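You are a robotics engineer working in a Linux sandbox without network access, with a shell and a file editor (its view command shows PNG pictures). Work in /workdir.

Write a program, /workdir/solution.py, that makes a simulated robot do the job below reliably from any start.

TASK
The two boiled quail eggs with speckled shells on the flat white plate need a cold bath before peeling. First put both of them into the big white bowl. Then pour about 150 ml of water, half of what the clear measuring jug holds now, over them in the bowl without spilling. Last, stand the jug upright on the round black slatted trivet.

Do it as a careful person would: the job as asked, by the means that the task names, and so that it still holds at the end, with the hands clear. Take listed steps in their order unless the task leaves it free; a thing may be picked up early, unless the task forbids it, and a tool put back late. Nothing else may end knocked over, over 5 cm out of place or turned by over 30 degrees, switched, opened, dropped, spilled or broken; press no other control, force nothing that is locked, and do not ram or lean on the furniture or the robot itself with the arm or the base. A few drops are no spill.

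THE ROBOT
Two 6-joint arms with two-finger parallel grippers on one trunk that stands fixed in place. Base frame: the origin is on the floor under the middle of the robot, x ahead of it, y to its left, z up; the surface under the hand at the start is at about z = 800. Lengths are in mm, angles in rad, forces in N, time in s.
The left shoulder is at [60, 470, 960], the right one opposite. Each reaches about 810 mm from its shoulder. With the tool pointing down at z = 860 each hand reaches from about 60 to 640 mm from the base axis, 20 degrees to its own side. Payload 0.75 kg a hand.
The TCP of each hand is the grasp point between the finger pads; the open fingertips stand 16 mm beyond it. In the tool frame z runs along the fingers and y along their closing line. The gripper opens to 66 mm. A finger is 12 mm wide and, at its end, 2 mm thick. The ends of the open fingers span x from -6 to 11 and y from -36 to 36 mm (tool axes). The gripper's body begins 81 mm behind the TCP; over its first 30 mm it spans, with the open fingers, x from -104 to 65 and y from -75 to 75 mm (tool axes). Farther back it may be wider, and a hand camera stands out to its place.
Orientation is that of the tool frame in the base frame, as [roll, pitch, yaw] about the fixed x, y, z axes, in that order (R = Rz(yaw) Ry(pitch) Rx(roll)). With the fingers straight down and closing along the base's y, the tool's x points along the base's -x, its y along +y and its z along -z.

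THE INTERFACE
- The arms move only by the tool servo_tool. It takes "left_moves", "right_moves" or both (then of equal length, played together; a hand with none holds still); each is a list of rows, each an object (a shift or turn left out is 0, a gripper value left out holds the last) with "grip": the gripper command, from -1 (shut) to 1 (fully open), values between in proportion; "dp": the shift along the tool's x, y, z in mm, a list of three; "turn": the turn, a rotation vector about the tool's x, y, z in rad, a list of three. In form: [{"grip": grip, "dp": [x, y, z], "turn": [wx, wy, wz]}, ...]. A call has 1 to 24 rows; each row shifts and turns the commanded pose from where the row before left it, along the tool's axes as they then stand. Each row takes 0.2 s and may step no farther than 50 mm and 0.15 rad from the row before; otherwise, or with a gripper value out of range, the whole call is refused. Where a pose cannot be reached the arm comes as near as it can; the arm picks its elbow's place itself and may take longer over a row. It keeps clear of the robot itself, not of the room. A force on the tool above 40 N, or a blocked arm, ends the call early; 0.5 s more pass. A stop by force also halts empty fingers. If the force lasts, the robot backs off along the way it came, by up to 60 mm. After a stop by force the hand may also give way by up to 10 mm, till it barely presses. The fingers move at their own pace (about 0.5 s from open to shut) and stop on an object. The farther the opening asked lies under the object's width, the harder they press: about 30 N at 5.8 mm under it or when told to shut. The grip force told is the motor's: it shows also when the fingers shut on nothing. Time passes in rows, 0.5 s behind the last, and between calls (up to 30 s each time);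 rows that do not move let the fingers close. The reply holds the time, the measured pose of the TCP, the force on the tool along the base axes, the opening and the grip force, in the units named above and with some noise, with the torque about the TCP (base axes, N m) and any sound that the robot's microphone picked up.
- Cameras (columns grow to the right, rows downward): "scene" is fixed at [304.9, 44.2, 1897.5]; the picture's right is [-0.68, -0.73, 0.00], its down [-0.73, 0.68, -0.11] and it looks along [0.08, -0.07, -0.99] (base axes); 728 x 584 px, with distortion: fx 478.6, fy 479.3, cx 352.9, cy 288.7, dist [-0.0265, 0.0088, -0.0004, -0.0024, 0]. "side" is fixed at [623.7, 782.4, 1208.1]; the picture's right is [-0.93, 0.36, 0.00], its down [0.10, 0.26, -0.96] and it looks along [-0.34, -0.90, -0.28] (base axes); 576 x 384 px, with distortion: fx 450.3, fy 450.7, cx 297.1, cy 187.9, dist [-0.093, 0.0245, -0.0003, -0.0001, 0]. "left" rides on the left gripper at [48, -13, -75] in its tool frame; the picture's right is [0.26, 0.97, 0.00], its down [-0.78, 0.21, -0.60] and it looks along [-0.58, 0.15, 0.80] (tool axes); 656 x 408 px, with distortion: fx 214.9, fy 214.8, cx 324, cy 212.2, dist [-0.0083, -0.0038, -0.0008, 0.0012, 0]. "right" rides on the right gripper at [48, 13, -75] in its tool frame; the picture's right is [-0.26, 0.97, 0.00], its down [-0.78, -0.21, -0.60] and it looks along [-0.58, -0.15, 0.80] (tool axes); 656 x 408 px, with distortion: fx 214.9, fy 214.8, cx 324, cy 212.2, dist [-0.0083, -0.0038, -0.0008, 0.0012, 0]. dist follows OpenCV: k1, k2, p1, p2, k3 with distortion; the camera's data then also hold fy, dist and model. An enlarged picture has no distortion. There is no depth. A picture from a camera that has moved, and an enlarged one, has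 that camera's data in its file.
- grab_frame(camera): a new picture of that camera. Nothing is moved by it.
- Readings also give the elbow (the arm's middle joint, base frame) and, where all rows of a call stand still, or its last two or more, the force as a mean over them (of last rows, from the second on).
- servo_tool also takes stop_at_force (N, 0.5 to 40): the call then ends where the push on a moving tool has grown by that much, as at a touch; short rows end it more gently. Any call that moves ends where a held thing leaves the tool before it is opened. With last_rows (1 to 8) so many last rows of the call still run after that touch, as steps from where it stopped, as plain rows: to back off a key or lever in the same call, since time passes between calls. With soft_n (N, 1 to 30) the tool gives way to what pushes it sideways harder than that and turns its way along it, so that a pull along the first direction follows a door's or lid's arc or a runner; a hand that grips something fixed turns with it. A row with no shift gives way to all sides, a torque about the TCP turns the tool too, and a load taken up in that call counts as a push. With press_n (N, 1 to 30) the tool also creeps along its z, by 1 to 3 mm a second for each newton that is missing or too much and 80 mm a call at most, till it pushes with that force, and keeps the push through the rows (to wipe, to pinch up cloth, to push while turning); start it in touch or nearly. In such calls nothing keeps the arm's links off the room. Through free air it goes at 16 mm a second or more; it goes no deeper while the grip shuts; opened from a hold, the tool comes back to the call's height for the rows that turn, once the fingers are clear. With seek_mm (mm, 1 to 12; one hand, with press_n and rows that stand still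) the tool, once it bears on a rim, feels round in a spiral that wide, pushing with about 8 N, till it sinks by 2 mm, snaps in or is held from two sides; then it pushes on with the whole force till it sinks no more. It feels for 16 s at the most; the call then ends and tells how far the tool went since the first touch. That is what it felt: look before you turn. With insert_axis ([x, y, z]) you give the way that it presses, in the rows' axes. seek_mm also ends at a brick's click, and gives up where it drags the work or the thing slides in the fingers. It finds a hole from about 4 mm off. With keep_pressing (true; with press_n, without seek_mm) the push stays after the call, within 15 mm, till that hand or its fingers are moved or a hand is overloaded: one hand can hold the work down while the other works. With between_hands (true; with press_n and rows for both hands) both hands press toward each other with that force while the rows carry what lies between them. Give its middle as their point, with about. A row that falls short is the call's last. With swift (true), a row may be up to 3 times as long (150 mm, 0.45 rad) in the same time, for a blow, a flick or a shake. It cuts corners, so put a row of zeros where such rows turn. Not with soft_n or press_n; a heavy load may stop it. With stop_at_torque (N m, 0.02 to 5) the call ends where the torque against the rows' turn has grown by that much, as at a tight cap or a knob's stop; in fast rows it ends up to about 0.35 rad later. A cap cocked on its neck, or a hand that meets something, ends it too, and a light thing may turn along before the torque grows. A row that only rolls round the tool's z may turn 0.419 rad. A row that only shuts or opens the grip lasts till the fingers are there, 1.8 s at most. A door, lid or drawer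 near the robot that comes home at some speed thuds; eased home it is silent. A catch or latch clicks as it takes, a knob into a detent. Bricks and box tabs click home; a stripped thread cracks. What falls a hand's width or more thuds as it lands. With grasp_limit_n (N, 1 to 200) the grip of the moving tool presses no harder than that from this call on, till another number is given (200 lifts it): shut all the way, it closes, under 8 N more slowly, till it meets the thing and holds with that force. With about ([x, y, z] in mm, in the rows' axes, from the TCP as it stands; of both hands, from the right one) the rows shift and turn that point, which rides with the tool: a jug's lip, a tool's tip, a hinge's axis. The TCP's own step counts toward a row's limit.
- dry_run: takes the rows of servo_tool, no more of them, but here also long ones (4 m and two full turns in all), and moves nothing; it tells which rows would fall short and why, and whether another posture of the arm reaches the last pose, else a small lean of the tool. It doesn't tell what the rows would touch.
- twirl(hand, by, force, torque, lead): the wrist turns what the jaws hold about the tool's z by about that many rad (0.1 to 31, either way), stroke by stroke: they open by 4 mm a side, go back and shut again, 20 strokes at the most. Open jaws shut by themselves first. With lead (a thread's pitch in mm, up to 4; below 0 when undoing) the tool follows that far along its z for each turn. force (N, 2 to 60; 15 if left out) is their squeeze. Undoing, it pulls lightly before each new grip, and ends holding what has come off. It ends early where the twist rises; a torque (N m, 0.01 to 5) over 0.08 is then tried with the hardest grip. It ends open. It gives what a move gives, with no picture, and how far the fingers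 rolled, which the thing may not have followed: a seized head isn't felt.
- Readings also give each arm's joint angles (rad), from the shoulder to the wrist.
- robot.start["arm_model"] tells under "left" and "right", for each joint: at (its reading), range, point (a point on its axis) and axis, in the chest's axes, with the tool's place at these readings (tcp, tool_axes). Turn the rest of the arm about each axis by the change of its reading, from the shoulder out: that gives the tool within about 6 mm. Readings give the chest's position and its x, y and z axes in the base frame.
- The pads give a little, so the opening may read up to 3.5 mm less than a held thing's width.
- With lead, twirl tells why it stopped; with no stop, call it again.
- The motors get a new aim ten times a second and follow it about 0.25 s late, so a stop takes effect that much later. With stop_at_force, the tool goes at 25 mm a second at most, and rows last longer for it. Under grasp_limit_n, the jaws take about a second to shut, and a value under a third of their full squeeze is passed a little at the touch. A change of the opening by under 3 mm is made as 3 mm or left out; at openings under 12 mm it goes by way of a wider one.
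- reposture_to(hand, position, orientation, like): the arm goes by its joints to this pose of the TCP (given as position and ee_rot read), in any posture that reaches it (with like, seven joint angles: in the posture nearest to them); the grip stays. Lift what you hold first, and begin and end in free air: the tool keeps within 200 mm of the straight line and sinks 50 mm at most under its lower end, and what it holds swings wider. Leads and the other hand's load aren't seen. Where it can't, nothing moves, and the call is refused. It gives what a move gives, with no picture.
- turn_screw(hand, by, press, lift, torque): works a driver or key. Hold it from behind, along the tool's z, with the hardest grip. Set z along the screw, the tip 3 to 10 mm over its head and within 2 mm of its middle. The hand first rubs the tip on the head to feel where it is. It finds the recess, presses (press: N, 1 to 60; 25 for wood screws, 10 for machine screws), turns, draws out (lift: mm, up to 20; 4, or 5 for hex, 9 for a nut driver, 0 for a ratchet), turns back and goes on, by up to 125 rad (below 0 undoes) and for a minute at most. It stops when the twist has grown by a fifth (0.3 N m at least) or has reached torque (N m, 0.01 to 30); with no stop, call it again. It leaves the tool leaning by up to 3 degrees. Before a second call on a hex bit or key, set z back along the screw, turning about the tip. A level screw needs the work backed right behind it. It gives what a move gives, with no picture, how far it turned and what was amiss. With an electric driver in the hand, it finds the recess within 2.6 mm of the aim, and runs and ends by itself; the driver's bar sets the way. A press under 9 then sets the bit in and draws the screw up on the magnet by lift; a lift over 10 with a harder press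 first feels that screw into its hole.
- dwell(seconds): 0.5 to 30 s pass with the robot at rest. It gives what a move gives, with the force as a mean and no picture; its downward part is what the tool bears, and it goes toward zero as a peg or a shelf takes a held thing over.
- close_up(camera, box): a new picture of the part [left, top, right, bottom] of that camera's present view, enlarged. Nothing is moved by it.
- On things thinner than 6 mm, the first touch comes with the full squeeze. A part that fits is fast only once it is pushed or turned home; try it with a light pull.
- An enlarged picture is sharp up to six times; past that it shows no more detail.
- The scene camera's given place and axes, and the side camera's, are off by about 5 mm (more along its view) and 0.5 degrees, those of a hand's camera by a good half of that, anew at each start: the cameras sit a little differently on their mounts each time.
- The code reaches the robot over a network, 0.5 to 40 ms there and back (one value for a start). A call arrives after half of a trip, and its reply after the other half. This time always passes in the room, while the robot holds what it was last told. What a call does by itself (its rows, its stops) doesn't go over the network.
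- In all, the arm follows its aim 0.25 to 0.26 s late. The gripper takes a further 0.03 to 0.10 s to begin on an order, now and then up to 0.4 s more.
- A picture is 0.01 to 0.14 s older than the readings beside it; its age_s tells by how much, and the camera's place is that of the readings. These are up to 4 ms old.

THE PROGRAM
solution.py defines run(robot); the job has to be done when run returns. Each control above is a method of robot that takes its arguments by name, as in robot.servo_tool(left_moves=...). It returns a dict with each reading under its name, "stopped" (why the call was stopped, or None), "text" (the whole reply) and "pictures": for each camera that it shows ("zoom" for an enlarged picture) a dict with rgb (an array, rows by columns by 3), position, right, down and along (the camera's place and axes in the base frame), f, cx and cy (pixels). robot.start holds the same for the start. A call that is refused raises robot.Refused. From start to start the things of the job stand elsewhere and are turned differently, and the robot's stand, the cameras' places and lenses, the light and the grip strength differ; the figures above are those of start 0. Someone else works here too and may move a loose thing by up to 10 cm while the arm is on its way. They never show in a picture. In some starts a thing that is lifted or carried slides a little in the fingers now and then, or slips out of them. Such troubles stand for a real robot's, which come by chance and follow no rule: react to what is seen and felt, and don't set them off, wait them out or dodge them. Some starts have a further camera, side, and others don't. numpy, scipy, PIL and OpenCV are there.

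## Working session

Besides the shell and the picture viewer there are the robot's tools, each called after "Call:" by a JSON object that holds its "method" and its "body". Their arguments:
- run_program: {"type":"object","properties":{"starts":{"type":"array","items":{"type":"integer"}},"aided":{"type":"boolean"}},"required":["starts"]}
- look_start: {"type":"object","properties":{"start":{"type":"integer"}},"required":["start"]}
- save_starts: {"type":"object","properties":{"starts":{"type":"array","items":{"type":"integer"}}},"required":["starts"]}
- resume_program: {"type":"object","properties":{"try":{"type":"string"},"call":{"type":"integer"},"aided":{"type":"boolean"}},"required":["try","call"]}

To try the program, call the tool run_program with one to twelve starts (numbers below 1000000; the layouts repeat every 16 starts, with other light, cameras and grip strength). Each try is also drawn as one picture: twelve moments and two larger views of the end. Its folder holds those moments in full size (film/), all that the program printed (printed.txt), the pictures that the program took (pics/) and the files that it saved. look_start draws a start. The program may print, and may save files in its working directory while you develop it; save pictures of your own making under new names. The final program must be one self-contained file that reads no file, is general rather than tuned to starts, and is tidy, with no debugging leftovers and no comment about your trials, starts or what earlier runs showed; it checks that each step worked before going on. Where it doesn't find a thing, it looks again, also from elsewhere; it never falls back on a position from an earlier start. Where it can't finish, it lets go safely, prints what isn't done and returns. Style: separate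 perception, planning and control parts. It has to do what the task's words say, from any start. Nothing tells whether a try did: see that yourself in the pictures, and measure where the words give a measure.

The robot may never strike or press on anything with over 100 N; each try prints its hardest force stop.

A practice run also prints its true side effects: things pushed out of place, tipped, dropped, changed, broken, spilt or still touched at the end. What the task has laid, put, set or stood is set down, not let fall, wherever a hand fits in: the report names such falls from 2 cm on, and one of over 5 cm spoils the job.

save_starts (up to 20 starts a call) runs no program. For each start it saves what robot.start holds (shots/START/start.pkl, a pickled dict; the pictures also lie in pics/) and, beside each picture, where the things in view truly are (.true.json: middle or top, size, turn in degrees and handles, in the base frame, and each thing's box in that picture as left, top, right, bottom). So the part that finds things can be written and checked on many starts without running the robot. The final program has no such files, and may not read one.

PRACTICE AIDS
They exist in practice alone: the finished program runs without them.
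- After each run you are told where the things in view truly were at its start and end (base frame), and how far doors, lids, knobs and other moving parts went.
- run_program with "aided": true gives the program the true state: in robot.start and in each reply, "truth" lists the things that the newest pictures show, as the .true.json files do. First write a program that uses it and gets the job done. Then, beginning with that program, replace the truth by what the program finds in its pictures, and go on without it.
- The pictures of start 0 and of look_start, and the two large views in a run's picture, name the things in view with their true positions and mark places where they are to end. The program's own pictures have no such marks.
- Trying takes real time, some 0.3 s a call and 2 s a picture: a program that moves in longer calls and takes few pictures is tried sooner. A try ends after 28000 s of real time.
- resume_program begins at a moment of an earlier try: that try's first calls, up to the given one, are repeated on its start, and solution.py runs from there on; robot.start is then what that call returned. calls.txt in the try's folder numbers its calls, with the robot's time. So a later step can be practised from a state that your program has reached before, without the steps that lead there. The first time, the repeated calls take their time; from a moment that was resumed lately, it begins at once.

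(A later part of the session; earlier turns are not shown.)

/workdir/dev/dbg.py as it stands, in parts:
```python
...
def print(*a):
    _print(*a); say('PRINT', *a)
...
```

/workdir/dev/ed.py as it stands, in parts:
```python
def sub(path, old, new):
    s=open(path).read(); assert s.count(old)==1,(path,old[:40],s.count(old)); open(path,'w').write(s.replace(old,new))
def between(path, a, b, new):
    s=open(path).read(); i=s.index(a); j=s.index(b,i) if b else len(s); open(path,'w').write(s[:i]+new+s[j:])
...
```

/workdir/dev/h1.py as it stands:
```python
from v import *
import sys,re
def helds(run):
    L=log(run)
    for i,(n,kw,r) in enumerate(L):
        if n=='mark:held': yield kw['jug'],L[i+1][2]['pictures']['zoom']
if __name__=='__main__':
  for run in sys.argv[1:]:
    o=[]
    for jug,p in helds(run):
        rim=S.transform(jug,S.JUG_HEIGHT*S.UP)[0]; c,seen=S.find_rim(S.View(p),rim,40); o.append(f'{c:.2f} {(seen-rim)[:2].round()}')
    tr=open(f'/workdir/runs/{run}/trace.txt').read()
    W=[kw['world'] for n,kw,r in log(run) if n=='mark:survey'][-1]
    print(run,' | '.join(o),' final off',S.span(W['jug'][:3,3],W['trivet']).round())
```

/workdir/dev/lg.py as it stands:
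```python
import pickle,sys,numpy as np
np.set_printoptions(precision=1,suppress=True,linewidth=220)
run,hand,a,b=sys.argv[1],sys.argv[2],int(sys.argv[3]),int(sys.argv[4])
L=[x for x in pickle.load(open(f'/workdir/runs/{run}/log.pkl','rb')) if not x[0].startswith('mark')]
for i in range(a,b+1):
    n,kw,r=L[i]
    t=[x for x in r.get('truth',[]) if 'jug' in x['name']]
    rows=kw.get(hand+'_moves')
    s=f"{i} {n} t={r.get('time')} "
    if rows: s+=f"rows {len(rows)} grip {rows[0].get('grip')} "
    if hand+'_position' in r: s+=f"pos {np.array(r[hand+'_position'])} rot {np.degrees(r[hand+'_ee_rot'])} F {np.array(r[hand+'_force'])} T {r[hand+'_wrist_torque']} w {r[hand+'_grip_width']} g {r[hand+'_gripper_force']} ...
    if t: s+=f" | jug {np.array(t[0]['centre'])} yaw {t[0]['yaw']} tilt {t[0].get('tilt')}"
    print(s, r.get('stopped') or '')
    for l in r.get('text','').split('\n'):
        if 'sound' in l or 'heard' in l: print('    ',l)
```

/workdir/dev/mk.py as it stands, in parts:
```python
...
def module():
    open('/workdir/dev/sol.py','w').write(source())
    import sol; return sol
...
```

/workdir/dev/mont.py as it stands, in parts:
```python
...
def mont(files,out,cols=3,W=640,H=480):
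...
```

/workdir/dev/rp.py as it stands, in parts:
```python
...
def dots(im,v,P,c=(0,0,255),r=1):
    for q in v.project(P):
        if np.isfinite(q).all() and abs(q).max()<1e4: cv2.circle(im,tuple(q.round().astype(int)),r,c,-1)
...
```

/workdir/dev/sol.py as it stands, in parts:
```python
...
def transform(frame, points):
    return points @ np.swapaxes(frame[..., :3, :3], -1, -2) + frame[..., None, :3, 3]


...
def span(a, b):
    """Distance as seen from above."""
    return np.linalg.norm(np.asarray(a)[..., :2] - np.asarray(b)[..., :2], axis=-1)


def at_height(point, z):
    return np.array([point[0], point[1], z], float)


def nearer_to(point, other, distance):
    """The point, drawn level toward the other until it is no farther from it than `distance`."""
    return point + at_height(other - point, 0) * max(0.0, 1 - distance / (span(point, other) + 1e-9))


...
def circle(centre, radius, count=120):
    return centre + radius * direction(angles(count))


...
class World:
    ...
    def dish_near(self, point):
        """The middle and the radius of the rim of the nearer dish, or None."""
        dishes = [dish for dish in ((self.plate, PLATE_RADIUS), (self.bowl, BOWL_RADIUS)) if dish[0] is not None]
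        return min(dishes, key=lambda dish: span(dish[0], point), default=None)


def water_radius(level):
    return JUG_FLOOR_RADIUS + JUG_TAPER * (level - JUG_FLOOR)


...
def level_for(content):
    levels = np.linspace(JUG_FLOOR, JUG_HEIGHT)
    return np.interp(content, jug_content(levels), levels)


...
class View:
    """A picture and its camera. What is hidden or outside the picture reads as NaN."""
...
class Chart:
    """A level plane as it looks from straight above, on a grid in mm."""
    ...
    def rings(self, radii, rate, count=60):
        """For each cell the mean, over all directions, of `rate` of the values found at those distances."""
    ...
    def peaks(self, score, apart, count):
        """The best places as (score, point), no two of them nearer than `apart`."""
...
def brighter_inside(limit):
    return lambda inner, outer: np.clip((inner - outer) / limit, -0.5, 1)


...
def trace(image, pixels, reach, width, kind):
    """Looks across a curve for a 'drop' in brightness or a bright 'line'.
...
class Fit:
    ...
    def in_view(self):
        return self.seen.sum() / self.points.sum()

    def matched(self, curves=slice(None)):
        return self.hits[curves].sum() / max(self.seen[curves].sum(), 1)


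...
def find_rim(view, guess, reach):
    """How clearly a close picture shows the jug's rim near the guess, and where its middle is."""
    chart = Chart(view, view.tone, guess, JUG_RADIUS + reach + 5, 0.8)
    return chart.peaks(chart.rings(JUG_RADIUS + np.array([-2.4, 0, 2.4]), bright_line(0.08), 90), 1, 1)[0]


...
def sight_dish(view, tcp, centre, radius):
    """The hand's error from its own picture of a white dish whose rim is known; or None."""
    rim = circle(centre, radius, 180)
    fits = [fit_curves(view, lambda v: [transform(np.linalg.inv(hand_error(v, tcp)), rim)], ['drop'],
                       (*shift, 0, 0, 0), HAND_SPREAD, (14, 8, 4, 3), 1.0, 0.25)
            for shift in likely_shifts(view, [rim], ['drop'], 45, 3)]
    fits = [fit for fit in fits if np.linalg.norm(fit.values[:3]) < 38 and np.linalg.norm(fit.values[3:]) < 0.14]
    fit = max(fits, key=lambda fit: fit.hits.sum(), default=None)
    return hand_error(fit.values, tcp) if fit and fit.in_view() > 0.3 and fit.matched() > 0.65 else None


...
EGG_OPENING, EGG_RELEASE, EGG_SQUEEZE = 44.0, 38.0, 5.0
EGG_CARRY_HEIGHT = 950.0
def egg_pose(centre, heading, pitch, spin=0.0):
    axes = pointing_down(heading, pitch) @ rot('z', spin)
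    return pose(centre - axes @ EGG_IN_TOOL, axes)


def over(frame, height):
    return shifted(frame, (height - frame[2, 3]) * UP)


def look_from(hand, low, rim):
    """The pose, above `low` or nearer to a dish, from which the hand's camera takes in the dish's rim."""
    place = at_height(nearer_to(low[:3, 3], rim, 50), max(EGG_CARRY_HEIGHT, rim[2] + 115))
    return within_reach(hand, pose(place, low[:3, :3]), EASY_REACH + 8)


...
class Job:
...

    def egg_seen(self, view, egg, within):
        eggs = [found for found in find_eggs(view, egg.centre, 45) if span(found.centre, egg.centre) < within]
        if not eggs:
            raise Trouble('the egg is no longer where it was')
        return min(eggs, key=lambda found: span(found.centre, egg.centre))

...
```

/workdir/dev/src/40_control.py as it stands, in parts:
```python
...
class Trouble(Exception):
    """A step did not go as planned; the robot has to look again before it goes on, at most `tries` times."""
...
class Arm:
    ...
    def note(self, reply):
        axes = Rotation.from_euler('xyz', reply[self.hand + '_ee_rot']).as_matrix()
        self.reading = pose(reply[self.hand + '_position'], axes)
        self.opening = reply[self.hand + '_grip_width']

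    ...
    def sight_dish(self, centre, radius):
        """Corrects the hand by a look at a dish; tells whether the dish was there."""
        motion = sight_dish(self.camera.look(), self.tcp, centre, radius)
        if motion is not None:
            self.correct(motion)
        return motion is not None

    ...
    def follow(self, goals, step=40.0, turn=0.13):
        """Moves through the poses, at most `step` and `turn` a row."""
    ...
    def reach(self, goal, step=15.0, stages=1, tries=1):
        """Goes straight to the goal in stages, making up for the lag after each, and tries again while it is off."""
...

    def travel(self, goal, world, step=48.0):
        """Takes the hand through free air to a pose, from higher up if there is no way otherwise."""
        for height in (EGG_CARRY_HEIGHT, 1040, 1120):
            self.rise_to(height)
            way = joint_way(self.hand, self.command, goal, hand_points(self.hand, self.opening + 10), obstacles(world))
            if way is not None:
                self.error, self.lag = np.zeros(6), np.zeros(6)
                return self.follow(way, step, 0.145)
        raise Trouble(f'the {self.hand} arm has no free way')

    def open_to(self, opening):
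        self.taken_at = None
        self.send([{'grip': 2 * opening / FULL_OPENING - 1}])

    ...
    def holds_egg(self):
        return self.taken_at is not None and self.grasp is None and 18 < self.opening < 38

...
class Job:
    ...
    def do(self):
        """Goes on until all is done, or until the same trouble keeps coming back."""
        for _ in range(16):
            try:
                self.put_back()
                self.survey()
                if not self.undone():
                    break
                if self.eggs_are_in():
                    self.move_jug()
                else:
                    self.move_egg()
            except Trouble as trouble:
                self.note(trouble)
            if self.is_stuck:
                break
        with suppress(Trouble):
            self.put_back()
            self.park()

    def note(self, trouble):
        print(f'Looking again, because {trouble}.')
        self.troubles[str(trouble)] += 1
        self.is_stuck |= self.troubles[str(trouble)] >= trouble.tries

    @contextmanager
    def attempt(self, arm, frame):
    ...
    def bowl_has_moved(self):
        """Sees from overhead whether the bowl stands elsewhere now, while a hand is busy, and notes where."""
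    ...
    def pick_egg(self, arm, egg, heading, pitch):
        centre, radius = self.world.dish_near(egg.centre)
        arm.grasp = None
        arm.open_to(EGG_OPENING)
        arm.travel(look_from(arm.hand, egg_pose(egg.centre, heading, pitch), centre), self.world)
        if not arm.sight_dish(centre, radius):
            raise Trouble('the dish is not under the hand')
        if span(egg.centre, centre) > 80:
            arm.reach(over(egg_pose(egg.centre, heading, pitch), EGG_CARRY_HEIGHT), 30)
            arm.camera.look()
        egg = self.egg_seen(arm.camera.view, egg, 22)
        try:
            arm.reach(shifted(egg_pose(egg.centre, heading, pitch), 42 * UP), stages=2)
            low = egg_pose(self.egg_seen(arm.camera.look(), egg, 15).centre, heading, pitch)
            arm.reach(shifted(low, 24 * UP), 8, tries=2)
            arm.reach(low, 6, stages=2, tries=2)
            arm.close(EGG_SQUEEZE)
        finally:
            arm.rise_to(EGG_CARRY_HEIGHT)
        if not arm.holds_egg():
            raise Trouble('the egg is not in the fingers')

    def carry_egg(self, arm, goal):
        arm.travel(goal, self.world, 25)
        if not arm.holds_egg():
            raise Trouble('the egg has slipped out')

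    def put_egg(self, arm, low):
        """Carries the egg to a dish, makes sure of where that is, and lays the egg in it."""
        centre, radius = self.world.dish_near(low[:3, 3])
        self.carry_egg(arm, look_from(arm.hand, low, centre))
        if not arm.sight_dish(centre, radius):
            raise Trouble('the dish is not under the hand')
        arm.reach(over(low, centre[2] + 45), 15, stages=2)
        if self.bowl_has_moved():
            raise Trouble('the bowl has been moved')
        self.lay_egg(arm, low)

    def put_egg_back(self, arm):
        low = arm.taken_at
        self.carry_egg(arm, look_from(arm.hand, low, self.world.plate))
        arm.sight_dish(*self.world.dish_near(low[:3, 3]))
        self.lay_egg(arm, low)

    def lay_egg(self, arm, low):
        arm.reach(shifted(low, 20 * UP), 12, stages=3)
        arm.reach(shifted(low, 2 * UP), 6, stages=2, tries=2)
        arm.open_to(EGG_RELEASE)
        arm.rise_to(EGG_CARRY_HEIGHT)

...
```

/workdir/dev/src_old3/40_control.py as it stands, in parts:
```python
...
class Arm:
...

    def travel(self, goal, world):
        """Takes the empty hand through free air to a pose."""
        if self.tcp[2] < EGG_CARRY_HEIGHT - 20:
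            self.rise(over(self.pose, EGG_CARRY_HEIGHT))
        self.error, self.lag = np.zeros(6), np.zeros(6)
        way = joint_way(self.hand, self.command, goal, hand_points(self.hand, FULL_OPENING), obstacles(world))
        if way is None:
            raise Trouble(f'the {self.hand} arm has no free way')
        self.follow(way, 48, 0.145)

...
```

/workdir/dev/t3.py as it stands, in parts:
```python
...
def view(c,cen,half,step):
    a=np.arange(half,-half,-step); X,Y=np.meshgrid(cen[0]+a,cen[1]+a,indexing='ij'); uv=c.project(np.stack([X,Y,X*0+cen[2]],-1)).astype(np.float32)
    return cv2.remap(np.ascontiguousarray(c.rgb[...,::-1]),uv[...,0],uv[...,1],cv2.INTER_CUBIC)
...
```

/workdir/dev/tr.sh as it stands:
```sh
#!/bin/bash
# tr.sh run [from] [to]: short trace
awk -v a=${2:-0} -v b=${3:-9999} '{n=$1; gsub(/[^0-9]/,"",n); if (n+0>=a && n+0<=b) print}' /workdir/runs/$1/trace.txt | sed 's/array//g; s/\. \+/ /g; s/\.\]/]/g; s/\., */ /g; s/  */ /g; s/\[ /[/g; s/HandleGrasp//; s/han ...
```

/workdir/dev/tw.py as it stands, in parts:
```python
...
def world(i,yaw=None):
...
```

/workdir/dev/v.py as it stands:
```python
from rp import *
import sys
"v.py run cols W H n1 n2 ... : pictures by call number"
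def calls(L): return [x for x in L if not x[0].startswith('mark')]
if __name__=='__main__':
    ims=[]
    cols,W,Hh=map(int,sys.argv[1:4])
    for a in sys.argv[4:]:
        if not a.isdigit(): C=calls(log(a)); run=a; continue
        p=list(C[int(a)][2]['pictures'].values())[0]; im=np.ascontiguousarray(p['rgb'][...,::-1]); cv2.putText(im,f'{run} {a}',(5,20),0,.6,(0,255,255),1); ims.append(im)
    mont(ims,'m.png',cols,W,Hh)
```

```bash
cd /workdir/dev; cp -r src src_old8; cat ed.py; cat > e1.py <<'E'
from ed import *
sub(P,"fit.in_view() > 0.3 and fit.matched() > 0.65 else None","fit.in_view() > 0.3 and fit.matched() > 0.45 else None")
sub(L,'''def look_from(hand, low, rim):
    """The pose, above `low` or nearer to a dish, from which the hand's camera takes in the dish's rim."""
    place = at_height(nearer_to(low[:3, 3], rim, 50), max(EGG_CARRY_HEIGHT, rim[2] + 115))
''','''def look_from(hand, low, rim, height=115.0):
    """The pose, above `low` or nearer to a dish, from which the hand's camera takes in the dish's rim."""
    place = at_height(nearer_to(low[:3, 3], rim, 50), max(EGG_CARRY_HEIGHT, rim[2] + height))
''')
sub(C,'''    def travel(self, goal, world, step=48.0):
        """Takes the hand through free air to a pose, from higher up if there is no way otherwise."""
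''','''    def travel(self, goal, world):
        """Takes the hand through free air to a pose, from higher up if there is no way otherwise."""
''')
sub(C,"return self.follow(way, step, 0.145)","return self.follow(way, 25.0 if self.holds_egg() else 48.0, 0.145)")
sub(C,'''                self.note(trouble)
                self.carry_egg(arm, look_from(arm.hand, arm.taken_at, self.world.plate))
                self.bowl_has_moved()
''','''                self.note(trouble)
                arm.travel(look_from(arm.hand, arm.taken_at, self.world.plate), self.world)
                self.bowl_has_moved()

    def find_dish(self, arm, low):
        """Brings the hand over the dish nearest to a pose and corrects it by the rim, if need be from higher up."""
        centre, radius = self.world.dish_near(low[:3, 3])
        for height in (115, 200):
            arm.travel(look_from(arm.hand, low, centre, height), self.world)
            if arm.sight_dish(centre, radius):
                return centre
        raise Trouble('the dish is not under the hand')
''')
sub(C,'''        centre, radius = self.world.dish_near(egg.centre)
        arm.grasp = None
        arm.open_to(EGG_OPENING)
        arm.travel(look_from(arm.hand, egg_pose(egg.centre, heading, pitch), centre), self.world)
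        if not arm.sight_dish(centre, radius):
            raise Trouble('the dish is not under the hand')
        if span(egg.centre, centre) > 80:
''','''        arm.grasp = None
        arm.open_to(EGG_OPENING)
        centre = self.find_dish(arm, egg_pose(egg.centre, heading, pitch))
        if span(egg.centre, centre) > 80:
''')
between(C,"    def carry_egg(self, arm, goal):","    def lay_egg(self, arm, low):",'''    def put_egg(self, arm, low):
        """Carries the egg to a dish, makes sure of where that is, and lays the egg in it."""
        centre = self.find_dish(arm, low)
        if not arm.holds_egg():
            raise Trouble('the egg has slipped out')
        arm.reach(over(low, centre[2] + 45), 15, stages=2)
        if self.bowl_has_moved():
            raise Trouble('the bowl has been moved')
        self.lay_egg(arm, low)

    def put_egg_back(self, arm):
        with suppress(Trouble):
            self.find_dish(arm, arm.taken_at)
        self.lay_egg(arm, arm.taken_at)

''')
E
python e1.py; grep -n "carry_egg" -r src dbg.py fake.py; sed -n '/def put_egg(/,/# The jug/p' src/40_control.py
```

```text
def sub(path, old, new):
    s=open(path).read(); assert s.count(old)==1,(path,old[:40],s.count(old)); open(path,'w').write(s.replace(old,new))
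def between(path, a, b, new):
    s=open(path).read(); i=s.index(a); j=s.index(b,i) if b else len(s); open(path,'w').write(s[:i]+new+s[j:])
H,G,P,L,C=['/workdir/dev/src/'+f for f in ('00_head.py','10_geometry.py','20_perception.py','30_planning.py','40_control.py')]
    def put_egg(self, arm, low):
        """Carries the egg to a dish, makes sure of where that is, and lays the egg in it."""
        centre = self.find_dish(arm, low)
        if not arm.holds_egg():
            raise Trouble('the egg has slipped out')
        arm.reach(over(low, centre[2] + 45), 15, stages=2)
        if self.bowl_has_moved():
            raise Trouble('the bowl has been moved')
        self.lay_egg(arm, low)

    def put_egg_back(self, arm):
        with suppress(Trouble):
            self.find_dish(arm, arm.taken_at)
        self.lay_egg(arm, arm.taken_at)

    def lay_egg(self, arm, low):
        arm.reach(shifted(low, 20 * UP), 12, stages=3)
        arm.reach(shifted(low, 2 * UP), 6, stages=2, tries=2)
        arm.open_to(EGG_RELEASE)
        arm.rise_to(EGG_CARRY_HEIGHT)

    # The jug
```

```bash
cd /workdir/dev; cat > e1.py <<'E'
from ed import *
between(C,"    def find_dish(self, arm, low):","    def egg_seen(",'''    def find_dish(self, arm, low):
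        """Brings the hand over the dish nearest to a pose and corrects it by the rim; tells whether that was seen."""
        centre, radius = self.world.dish_near(low[:3, 3])
        for height in (115, 200):
            arm.travel(look_from(arm.hand, low, centre, height), self.world)
            if arm.sight_dish(centre, radius):
                return True
        return False

''')
sub(C,'''        centre = self.find_dish(arm, egg_pose(egg.centre, heading, pitch))
        if span(egg.centre, centre) > 80:
''','''        if not self.find_dish(arm, egg_pose(egg.centre, heading, pitch)):
            raise Trouble('the dish is not under the hand')
        if span(egg.centre, self.world.dish_near(egg.centre)[0]) > 80:
''')
sub(C,'''        centre = self.find_dish(arm, low)
        if not arm.holds_egg():
            raise Trouble('the egg has slipped out')
        arm.reach(over(low, centre[2] + 45), 15, stages=2)
''','''        if not self.find_dish(arm, low):
            raise Trouble('the dish is not under the hand')
        if not arm.holds_egg():
            raise Trouble('the egg has slipped out')
        rim, _ = self.world.dish_near(low[:3, 3])
        arm.reach(over(low, rim[2] + 45), 15, stages=2)
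''')
sub(C,'''        with suppress(Trouble):
            self.find_dish(arm, arm.taken_at)
''','''        self.find_dish(arm, arm.taken_at)
''')
E
python e1.py; python -c "import mk; mk.module()"; python h1.py $(cd ../runs; ls -d 031_* 034_* | grep -v -e 221 -e 225); ./tr.sh 034_start224 0 1000 | tail -40
```

```text
031_start100 0.10 [ 2. -3.] | 0.66 [ 4. -4.]  final off 3.0
031_start101 0.11 [  0. -58.] | 0.71 [9. 4.] | 0.71 [-4. -0.]  final off 5.0
031_start102 0.19 [-4. -1.] | 0.35 [-4. -7.]  final off 9.0
031_start103 0.24 [ 0. -2.] | 0.24 [-4. -4.]  final off 4.0
031_start104 0.13 [-4. -4.] | 0.68 [ -9. -12.]  final off 0.0
031_start105 0.20 [16. 12.] | 0.44 [ 9. 14.]  final off 9.0
031_start106 0.29 [-7.  8.] | 0.65 [8. 4.]  final off 16.0
031_start107 0.17 [24.  9.] | 0.49 [20. 15.]  final off 13.0
031_start108 0.10 [87. 47.] | 0.54 [2. 8.]  final off 10.0
031_start109 0.61 [-3. -1.] | 0.41 [6. 6.] | 0.59 [-8.  3.]  final off 6.0
031_start110 0.41 [ 2. -2.] | 0.71 [ 2. -3.]  final off 12.0
031_start111 0.14 [-5. -1.] | 0.56 [-8. -4.]  final off 1.0
034_start208 0.07 [-56. -29.] | 0.58 [4. 3.]  final off 13.0
034_start209 0.36 [ 0. -2.] | 0.32 [  1. -15.] | 0.19 [-4. 20.]  final off 31.0
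034_start210 0.27 [  4. -15.] | 0.38 [ 6. -8.]  final off 5.0
034_start211 0.20 [-1.  3.] | 0.75 [-2.  5.]  final off 6.0
034_start213 0.08 [-10.  42.] | 0.76 [ 6. -2.] | 0.46 [-4.  8.]  final off 11.0
034_start216 0.08 [-92. -21.] | 0.33 [22.  2.]  final off 9.0
034_start218 0.06 [ 60. -88.] | 0.69 [2. 4.]  final off 10.0
034_start224 0.12 [ 8. 12.] | 0.34 [-1.  8.]  final off 29.0
034_start226 0.19 [  4. -13.] | 0.64 [  8. -15.]  final off 4.0
034_start227 0.22 [3. 0.] | 0.51 [-4. -0.]  final off 9.0
[83] content 311
[86] reach [285 -395 889] miss [0.3 0.5 0.4] [0.2 -0.3 0.1] lag [0 1 5] w 28.1
[88] closed 8.8
[89] reach [285 -395 924] miss [3.4 1.1 -1.4] [1.3 -2 0.4] lag [3 1 11] w 8.8
[93] water 0 
[93] before [-6.7 -4.6 -6 ] [0.6 -0.6 1.8]
[94] held [-6.7 -4.6 -6 ] [0.6 -0.6 1.8] 
[98] water 0 
[101] water 0 
[104] water 0 
[107] water 0 
[110] water 0 
[113] water 0 
[116] water 0 
[119] water 0 
[122] water 0 
[125] water 51 
[127] water 51 
[130] water 54 
[133] water 62 
[136] water 121 
[138] water 139 
[140] water 142 
[143] water 147 
[145] water 149 
[148] water 150 
[149] bowl moved False
[150] follow_up False 
[154] reach [549 -60 952] miss [-1.5 1.4 -1.7] [-0 -0.1 0.3] lag [-0 3 -2] w 6.3
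[155] bowl moved False
[156] follow_up False 
[156] before [-6.7 -4.6 -6 ] [0.6 -0.6 1.8]
[157] held [-7.9 2.9 -6 ] [0.6 -0.6 1.8] 
[160] reach [549 -60 939] miss [-0.4 -0.1 3 ] [0.3 0 -0.1] lag [1 2 5] w 6.3
[168] let go at [647 -72 826] lag [1 2 -2] 
[171] reach [542 -106 953] miss [-0.3 -0.4 2.4] [-0.1 -0.6 0 ] lag [-1 -0 18] w 28.3
[172] reach [542 -106 1003] miss [0.8 2.4 4.7] [0.2 -0.9 0.1] lag [-1 2 22] w 28.3
[179] water 150 
[179] SURVEY bowl [357 -61 898] plate [372 196 818] trivet [642 -74 818] jug [651 -102 818] -16 eggs [] cups 2
[179] PRINT Done, with about 150 of 311 ml in the bowl.
```

```bash
cd /workdir/dev; cat > h2.py <<'E'
from h1 import *
ims=[]
for run in sys.argv[1:]:
    for jug,p in helds(run):
        v=S.View(p); rim=S.transform(jug,S.JUG_HEIGHT*S.UP)[0]; c,seen=S.find_rim(v,rim,40)
        im=bgr(v); dots(im,v,S.circle(rim,S.JUG_RADIUS,24),(255,0,0),2); dots(im,v,S.circle(seen,S.JUG_RADIUS,24),(0,0,255),2)
        dots(im,v,S.circle(jug[:3,3],S.JUG_BASE_RADIUS,24),(0,255,0),2)
        cv2.putText(im,f'{run} {c:.2f}',(5,20),0,.7,(0,255,255),2); ims.append(im)
mont(ims,'m.png',3,600,480)
E
python h2.py 034_start224 034_start209; python lg.py 034_start224 right 86 172 | cut -c1-170 | awk 'NR%2==1'
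```

```text
86 servo_tool t=119.2 rows 3 grip None pos [ 291.8 -390.5  894.9] rot [-178.8  -50.7  176.8] F [16.4  2.2 -4.9] T [-0.1, 0.34, 0.1] w 28.1 g 0.1 
88 dwell t=121.1 pos [ 291.4 -390.3  894.9] rot [-179.   -50.3  176.9] F [14.2  1.8  0.5] T [0.04, 0.42, 0.0] w 8.8 g 28.7 
90 servo_tool t=126.4 rows 13 grip None pos [ 296.6 -390.4 1029.1] rot [ 172.5  -50.9 -176.8] F [  0.   1. -15.] T [-0.45, -0.39, -0.01] w 8.8 g 29.1 
92 servo_tool t=132.7 rows 2 grip None pos [ 186.5 -102.9 1031.6] rot [172.5 -48.6 109.3] F [11.7 12.7 -3.3] T [-0.15, 0.69, 0.27] w 8.5 g 28.9 
94 close_up t=None  
96 servo_tool t=136.4 rows 6 grip None pos [ 183.8 -106.9 1095. ] rot [-139.6  -41.3   73.9] F [-10.9  -9.5 -10.5] T [0.02, -0.05, -0.26] w 8.5 g 29.3 
98 close_up t=None  
100 dwell t=141.5 pos [ 207.5  -99.8 1086.1] rot [-120.1  -30.    61.6] F [-13.   -9.6  -8.4] T [-0.02, -0.13, -0.22] w 8.5 g 28.9 
102 servo_tool t=142.3 rows 1 grip None pos [ 209.9  -98.7 1086.2] rot [-119.   -29.1   61.2] F [-13.7 -10.4  -8.5] T [-0.07, -0.2, -0.25] w 8.5 g 29.3 
104 close_up t=None  
106 dwell t=147.8 pos [ 212.5  -98.  1086.6] rot [-117.8  -28.5   60.8] F [-10.4  -8.6  -6.9] T [-0.03, -0.18, -0.25] w 8.5 g 29.0 
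108 servo_tool t=148.7 rows 1 grip None pos [ 214.7  -98.  1086.1] rot [-116.6  -27.3   60. ] F [-12.9  -9.4  -8.4] T [-0.08, -0.24, -0.28] w 8.5 g 29.3 
110 close_up t=None  
112 dwell t=154.2 pos [ 217.9  -96.9 1087. ] rot [-115.5  -26.1   59.8] F [-11.6  -8.3  -6.4] T [-0.03, -0.23, -0.25] w 8.5 g 29.1 
114 servo_tool t=155.0 rows 1 grip None pos [ 220.2  -95.6 1086.1] rot [-114.4  -25.4   59. ] F [-13.3  -8.6  -8.3] T [-0.08, -0.28, -0.31] w 8.5 g 28.8 
116 close_up t=None  
118 dwell t=160.5 pos [ 223.2  -94.8 1086.3] rot [-112.9  -24.3   58.4] F [-11.7  -7.6  -6.8] T [-0.03, -0.18, -0.33] w 8.3 g 29.4 
120 servo_tool t=161.4 rows 1 grip None pos [ 225.1  -94.3 1085.4] rot [-112.1  -23.2   58.3] F [-13.7  -9.7  -7.6] T [-0.04, -0.26, -0.29] w 8.3 g 28.9 
122 close_up t=None  
124 dwell t=166.9 pos [ 229.1  -93.5 1086.2] rot [-110.9  -22.4   57.8] F [-12.6  -7.5  -6.1] T [-0.09, -0.25, -0.26] w 8.3 g 29.3 
126 dwell t=169.3 pos [ 229.4  -93.3 1086.5] rot [-110.9  -22.5   57.8] F [-9.3 -7.7 -5.3] T [-0.02, -0.23, -0.26] w 8.3 g 29.2 
128 servo_tool t=170.1 rows 1 grip None pos [ 231.7  -92.5 1085.8] rot [-110.   -21.5   57.2] F [-14.8  -9.2  -6.4] T [-0.12, -0.23, -0.31] w 8.3 g 29.3 
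130 close_up t=None  
132 dwell t=175.6 pos [ 235.4  -91.7 1085.6] rot [-108.5  -20.5   56.8] F [-12.1  -8.2  -5.6] T [-0.1, -0.3, -0.29] w 8.3 g 28.7 
134 servo_tool t=176.5 rows 1 grip None pos [ 238.3  -91.  1085.3] rot [-107.6  -19.4   56.3] F [-14.2  -9.2  -6.1] T [-0.04, -0.27, -0.31] w 8.3 g 28.9 
136 close_up t=None  
138 close_up t=None  
140 close_up t=None  
142 dwell t=186.9 pos [ 240.3  -90.3 1085.2] rot [-107.   -19.2   56.3] F [-12.   -8.9  -4.6] T [-0.09, -0.28, -0.29] w 8.3 g 29.0 
144 dwell t=189.3 pos [ 240.6  -90.  1085.6] rot [-107.   -19.3   56.3] F [-10.4  -7.1  -4.5] T [-0.06, -0.26, -0.22] w 8.3 g 28.8 
146 servo_tool t=194.8 rows 24 grip None pos [ 187.4 -102.5 1039.2] rot [-179.5  -49.   102.1] F [11.7 12.7 -2. ] T [-0.1, 0.65, 0.24] w 6.5 g 29.1 
148 close_up t=None  
150 close_up t=None  
152 servo_tool t=202.4 rows 3 grip None pos [ 551.5  -56.2 1034.4] rot [173.7 -49.9  82.9] F [-25.6 -12.5  -9.2] T [0.33, 0.03, -0.2] w 6.3 g 28.7 
154 servo_tool t=205.1 rows 4 grip None pos [556.7 -56.8 960. ] rot [173.1 -49.   83.2] F [2.4 0.7 2.5] T [-0.04, 0.54, 0.25] w 6.3 g 29.2 
156 close_up t=None  
158 servo_tool t=206.7 rows 2 grip None pos [554.9 -61.1 944.6] rot [172.8 -49.1  83.8] F [-3.3 -1.4  2.3] T [0.09, 0.42, 0.03] w 6.3 g 28.8 
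160 servo_tool t=208.2 rows 1 grip None pos [556.9 -62.9 942.3] rot [172.8 -48.7  83.8] F [2.3 0.7 1.9] T [-0.07, 0.52, 0.29] w 6.3 g 28.8 
162 servo_tool t=210.9 rows 2 grip None pos [558.  -62.4 934.1] rot [172.4 -49.1  83.9] F [2.7 1.  3.2] T [0.0, 0.59, 0.27] w 6.3 g 28.9 
164 servo_tool t=212.8 rows 2 grip None pos [558.5 -62.4 927.4] rot [172.2 -49.1  84. ] F [4.  2.1 4.2] T [-0.04, 0.56, 0.28] w 6.3 g 28.3 
166 servo_tool t=214.7 rows 2 grip None pos [558.3 -61.9 921. ] rot [171.9 -49.3  84.3] F [ 1.6 -0.3  4.1] T [-0.06, 0.49, 0.28] w 6.3 g 28.7 
168 servo_tool t=216.5 rows 2 grip None pos [559.3 -61.4 919.3] rot [170.5 -49.7  85.6] F [4.2 1.  6.9] T [-0.08, 0.25, 0.25] w 6.3 g 28.8 
170 servo_tool t=219.4 rows 5 grip None pos [556.3 -84.9 925.8] rot [176.  -49.2  81.3] F [20.4 12.7 -5. ] T [-0.08, -0.37, -0.26] w 28.3 g 0.1 
172 servo_tool t=221.9 rows 3 grip None pos [ 549.3 -110.9 1003.8] rot [179.8 -49.7  78.4] F [-0.2  0.3 -8.7] T [0.17, -0.22, -0.26] w 28.3 g 0.0 
```

View /workdir/dev/m.png

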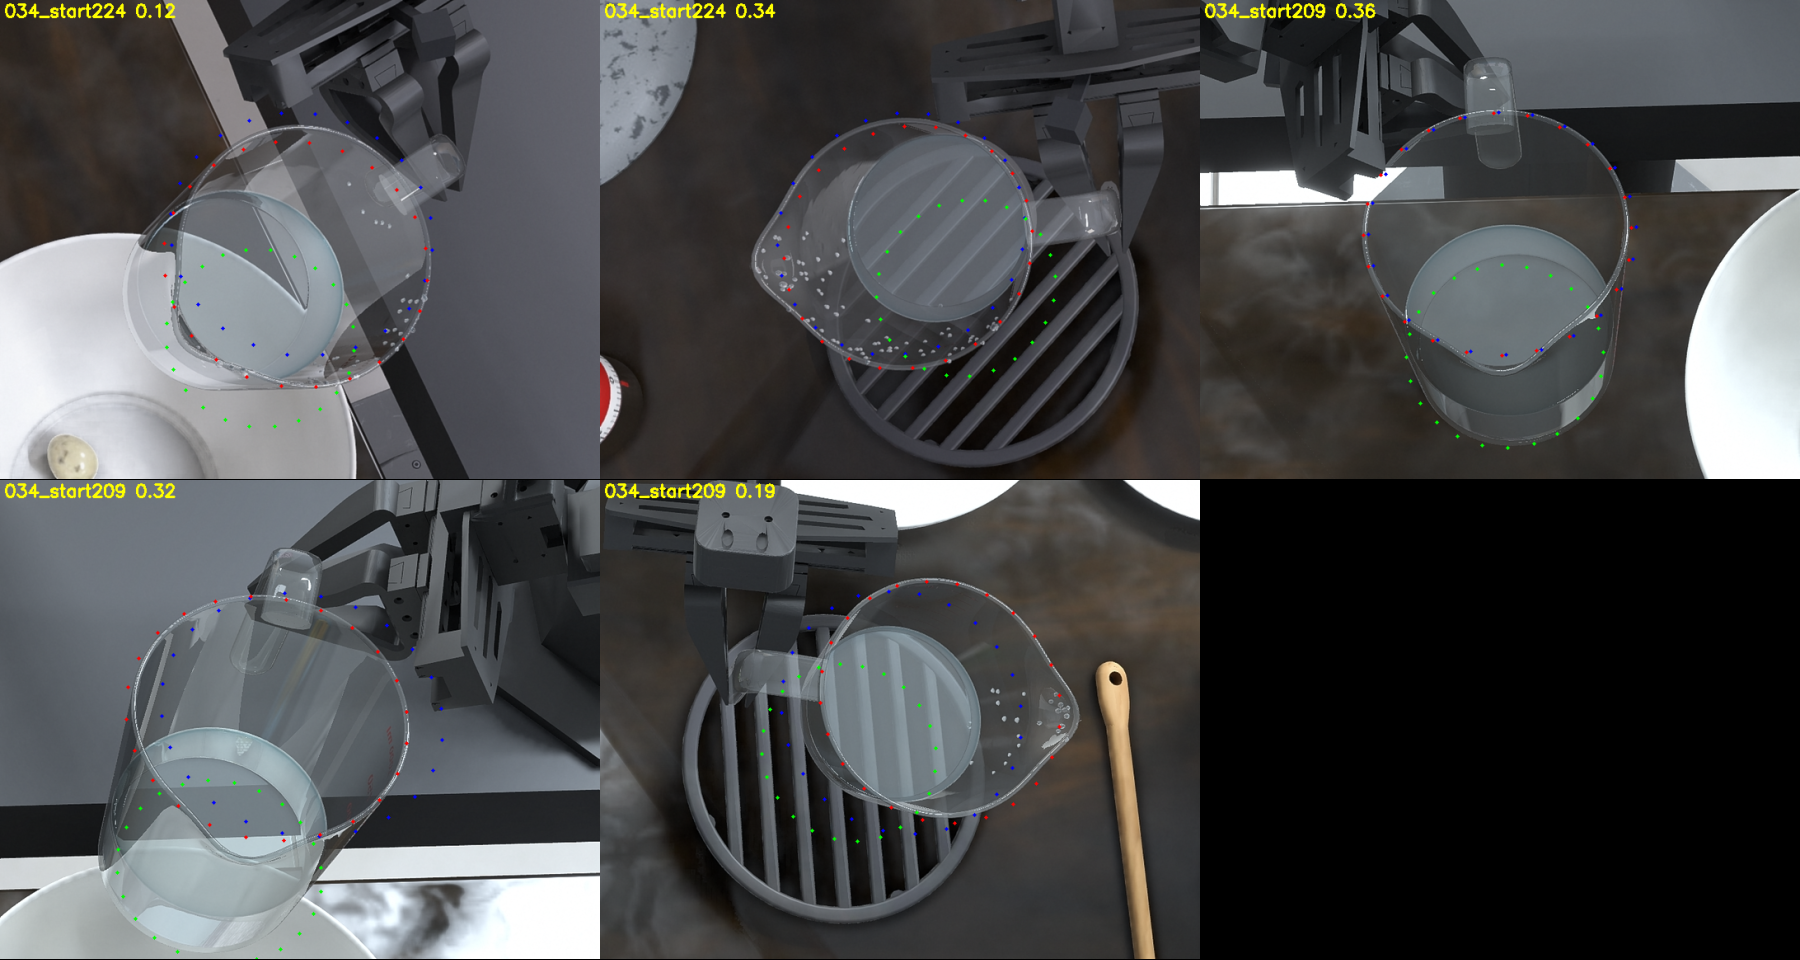

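```bash
cd /workdir/dev; cat > h3.py <<'E'
from h1 import *
import glob,os
def find_water(view, guess, radius, reach):
    chart = S.Chart(view, view.tone, guess, radius + reach + 5, 1.0)
    return chart.peaks(chart.rings(radius + np.array([-3, 3]), S.brighter_inside(0.25), 60), 1, 1)[0]
ims=[]
for d in sorted(glob.glob('/workdir/runs/03[014]_*')):
    run=os.path.basename(d)
    if run[-3:] in('221','225'): continue
    H=list(helds(run))
    if not H: continue
    tr=open(d+'/trace.txt').read()
    lets=re.findall(r'let go at \[(.*?)\]',tr); at=np.array(lets[-1].split(),float)
    m=re.search(r'about (\d+) of (\d+)',tr); left=int(m[2])-int(m[1]) if m else 150
    W=[kw['world'] for n,kw,r in log(run) if n=='mark:survey'][-1]
    jug,p=H[-1]; v=S.View(p); level=S.level_for(left)
    rim=S.transform(jug,S.JUG_HEIGHT*S.UP)[0]; c,seen=S.find_rim(v,rim,40); r=(seen-rim)*(c>.25)
    disc=S.transform(jug,level*S.UP)[0]; c2,s2=find_water(v,disc,S.water_radius(level),45); dd=s2-disc
    fin=W['jug'][:3,3]
    print(run,f'rim {c:.2f} disc {c2:.2f}',dd[:2].round(),'miss now',(fin-at)[:2].round(),'miss with disc',(fin-at-(dd-r))[:2].round(),round(S.span(fin,at)),round(S.span(fin,at+dd-r)))
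    im=bgr(v); dots(im,v,S.circle(s2,S.water_radius(level),30),(0,0,255),3); cv2.putText(im,f'{run} {c2:.2f}',(5,30),0,1,(0,255,255),2); ims.append(im)
mont(ims,'m.png',6,320,256)
E
python h3.py
```

```text
031_start100 rim 0.66 disc 0.85 [ 8. -3.] miss now [-2. -1.] miss with disc [-5. -2.] 2 6
031_start101 rim 0.71 disc 0.75 [-3. -3.] miss now [3. 2.] miss with disc [2. 5.] 4 5
031_start102 rim 0.35 disc 0.48 [-8. -8.] miss now [ -4. -13.] miss with disc [ -1. -12.] 13 12
031_start103 rim 0.24 disc 0.83 [-12. -13.] miss now [ -6. -11.] miss with disc [6. 2.] 12 6
031_start104 rim 0.68 disc 0.79 [-9. -8.] miss now [-11.  -4.] miss with disc [-12.  -8.] 12 14
031_start105 rim 0.44 disc 0.74 [  9. -13.] miss now [ -3. -17.] miss with disc [-3. 10.] 17 10
031_start106 rim 0.65 disc 0.79 [9. 4.] miss now [6. 5.] miss with disc [4. 5.] 8 7
031_start107 rim 0.49 disc 0.73 [21. 14.] miss now [ 7. -4.] miss with disc [ 5. -4.] 8 6
031_start108 rim 0.54 disc 0.61 [-2. 15.] miss now [-1.  6.] miss with disc [ 2. -2.] 6 3
031_start109 rim 0.59 disc 0.83 [-9.  7.] miss now [-1.  8.] miss with disc [0. 4.] 8 4
031_start110 rim 0.71 disc 0.62 [ 1. -1.] miss now [-3.  9.] miss with disc [-3.  7.] 9 7
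031_start111 rim 0.56 disc 0.69 [-3. -8.] miss now [-5. -3.] miss with disc [-11.   1.] 6 11
034_start208 rim 0.58 disc 0.68 [9. 2.] miss now [7. 2.] miss with disc [2. 2.] 7 3
034_start209 rim 0.19 disc 0.72 [-15.  20.] miss now [-20.  33.] miss with disc [-5. 13.] 38 14
034_start210 rim 0.38 disc 0.55 [ -1. -10.] miss now [-2. -1.] miss with disc [5. 1.] 2 5
034_start211 rim 0.75 disc 0.54 [-2.  9.] miss now [-1. -4.] miss with disc [-1. -9.] 5 9
034_start213 rim 0.46 disc 0.84 [-5. -1.] miss now [ 2. -4.] miss with disc [3. 5.] 4 6
034_start216 rim 0.33 disc 0.55 [37.  1.] miss now [ 1. -9.] miss with disc [-15.  -8.] 9 17
034_start218 rim 0.69 disc 0.99 [13.  8.] miss now [3. 4.] miss with disc [-8. -1.] 5 8
034_start224 rim 0.34 disc 0.64 [ -3. -26.] miss now [  4. -30.] miss with disc [6. 4.] 30 7
034_start226 rim 0.64 disc 0.67 [ 10. -22.] miss now [ 2. -8.] miss with disc [-1. -1.] 8 2
034_start227 rim 0.51 disc 0.73 [-3.  0.] miss now [-0.  2.] miss with disc [-1.  1.] 2 1
```

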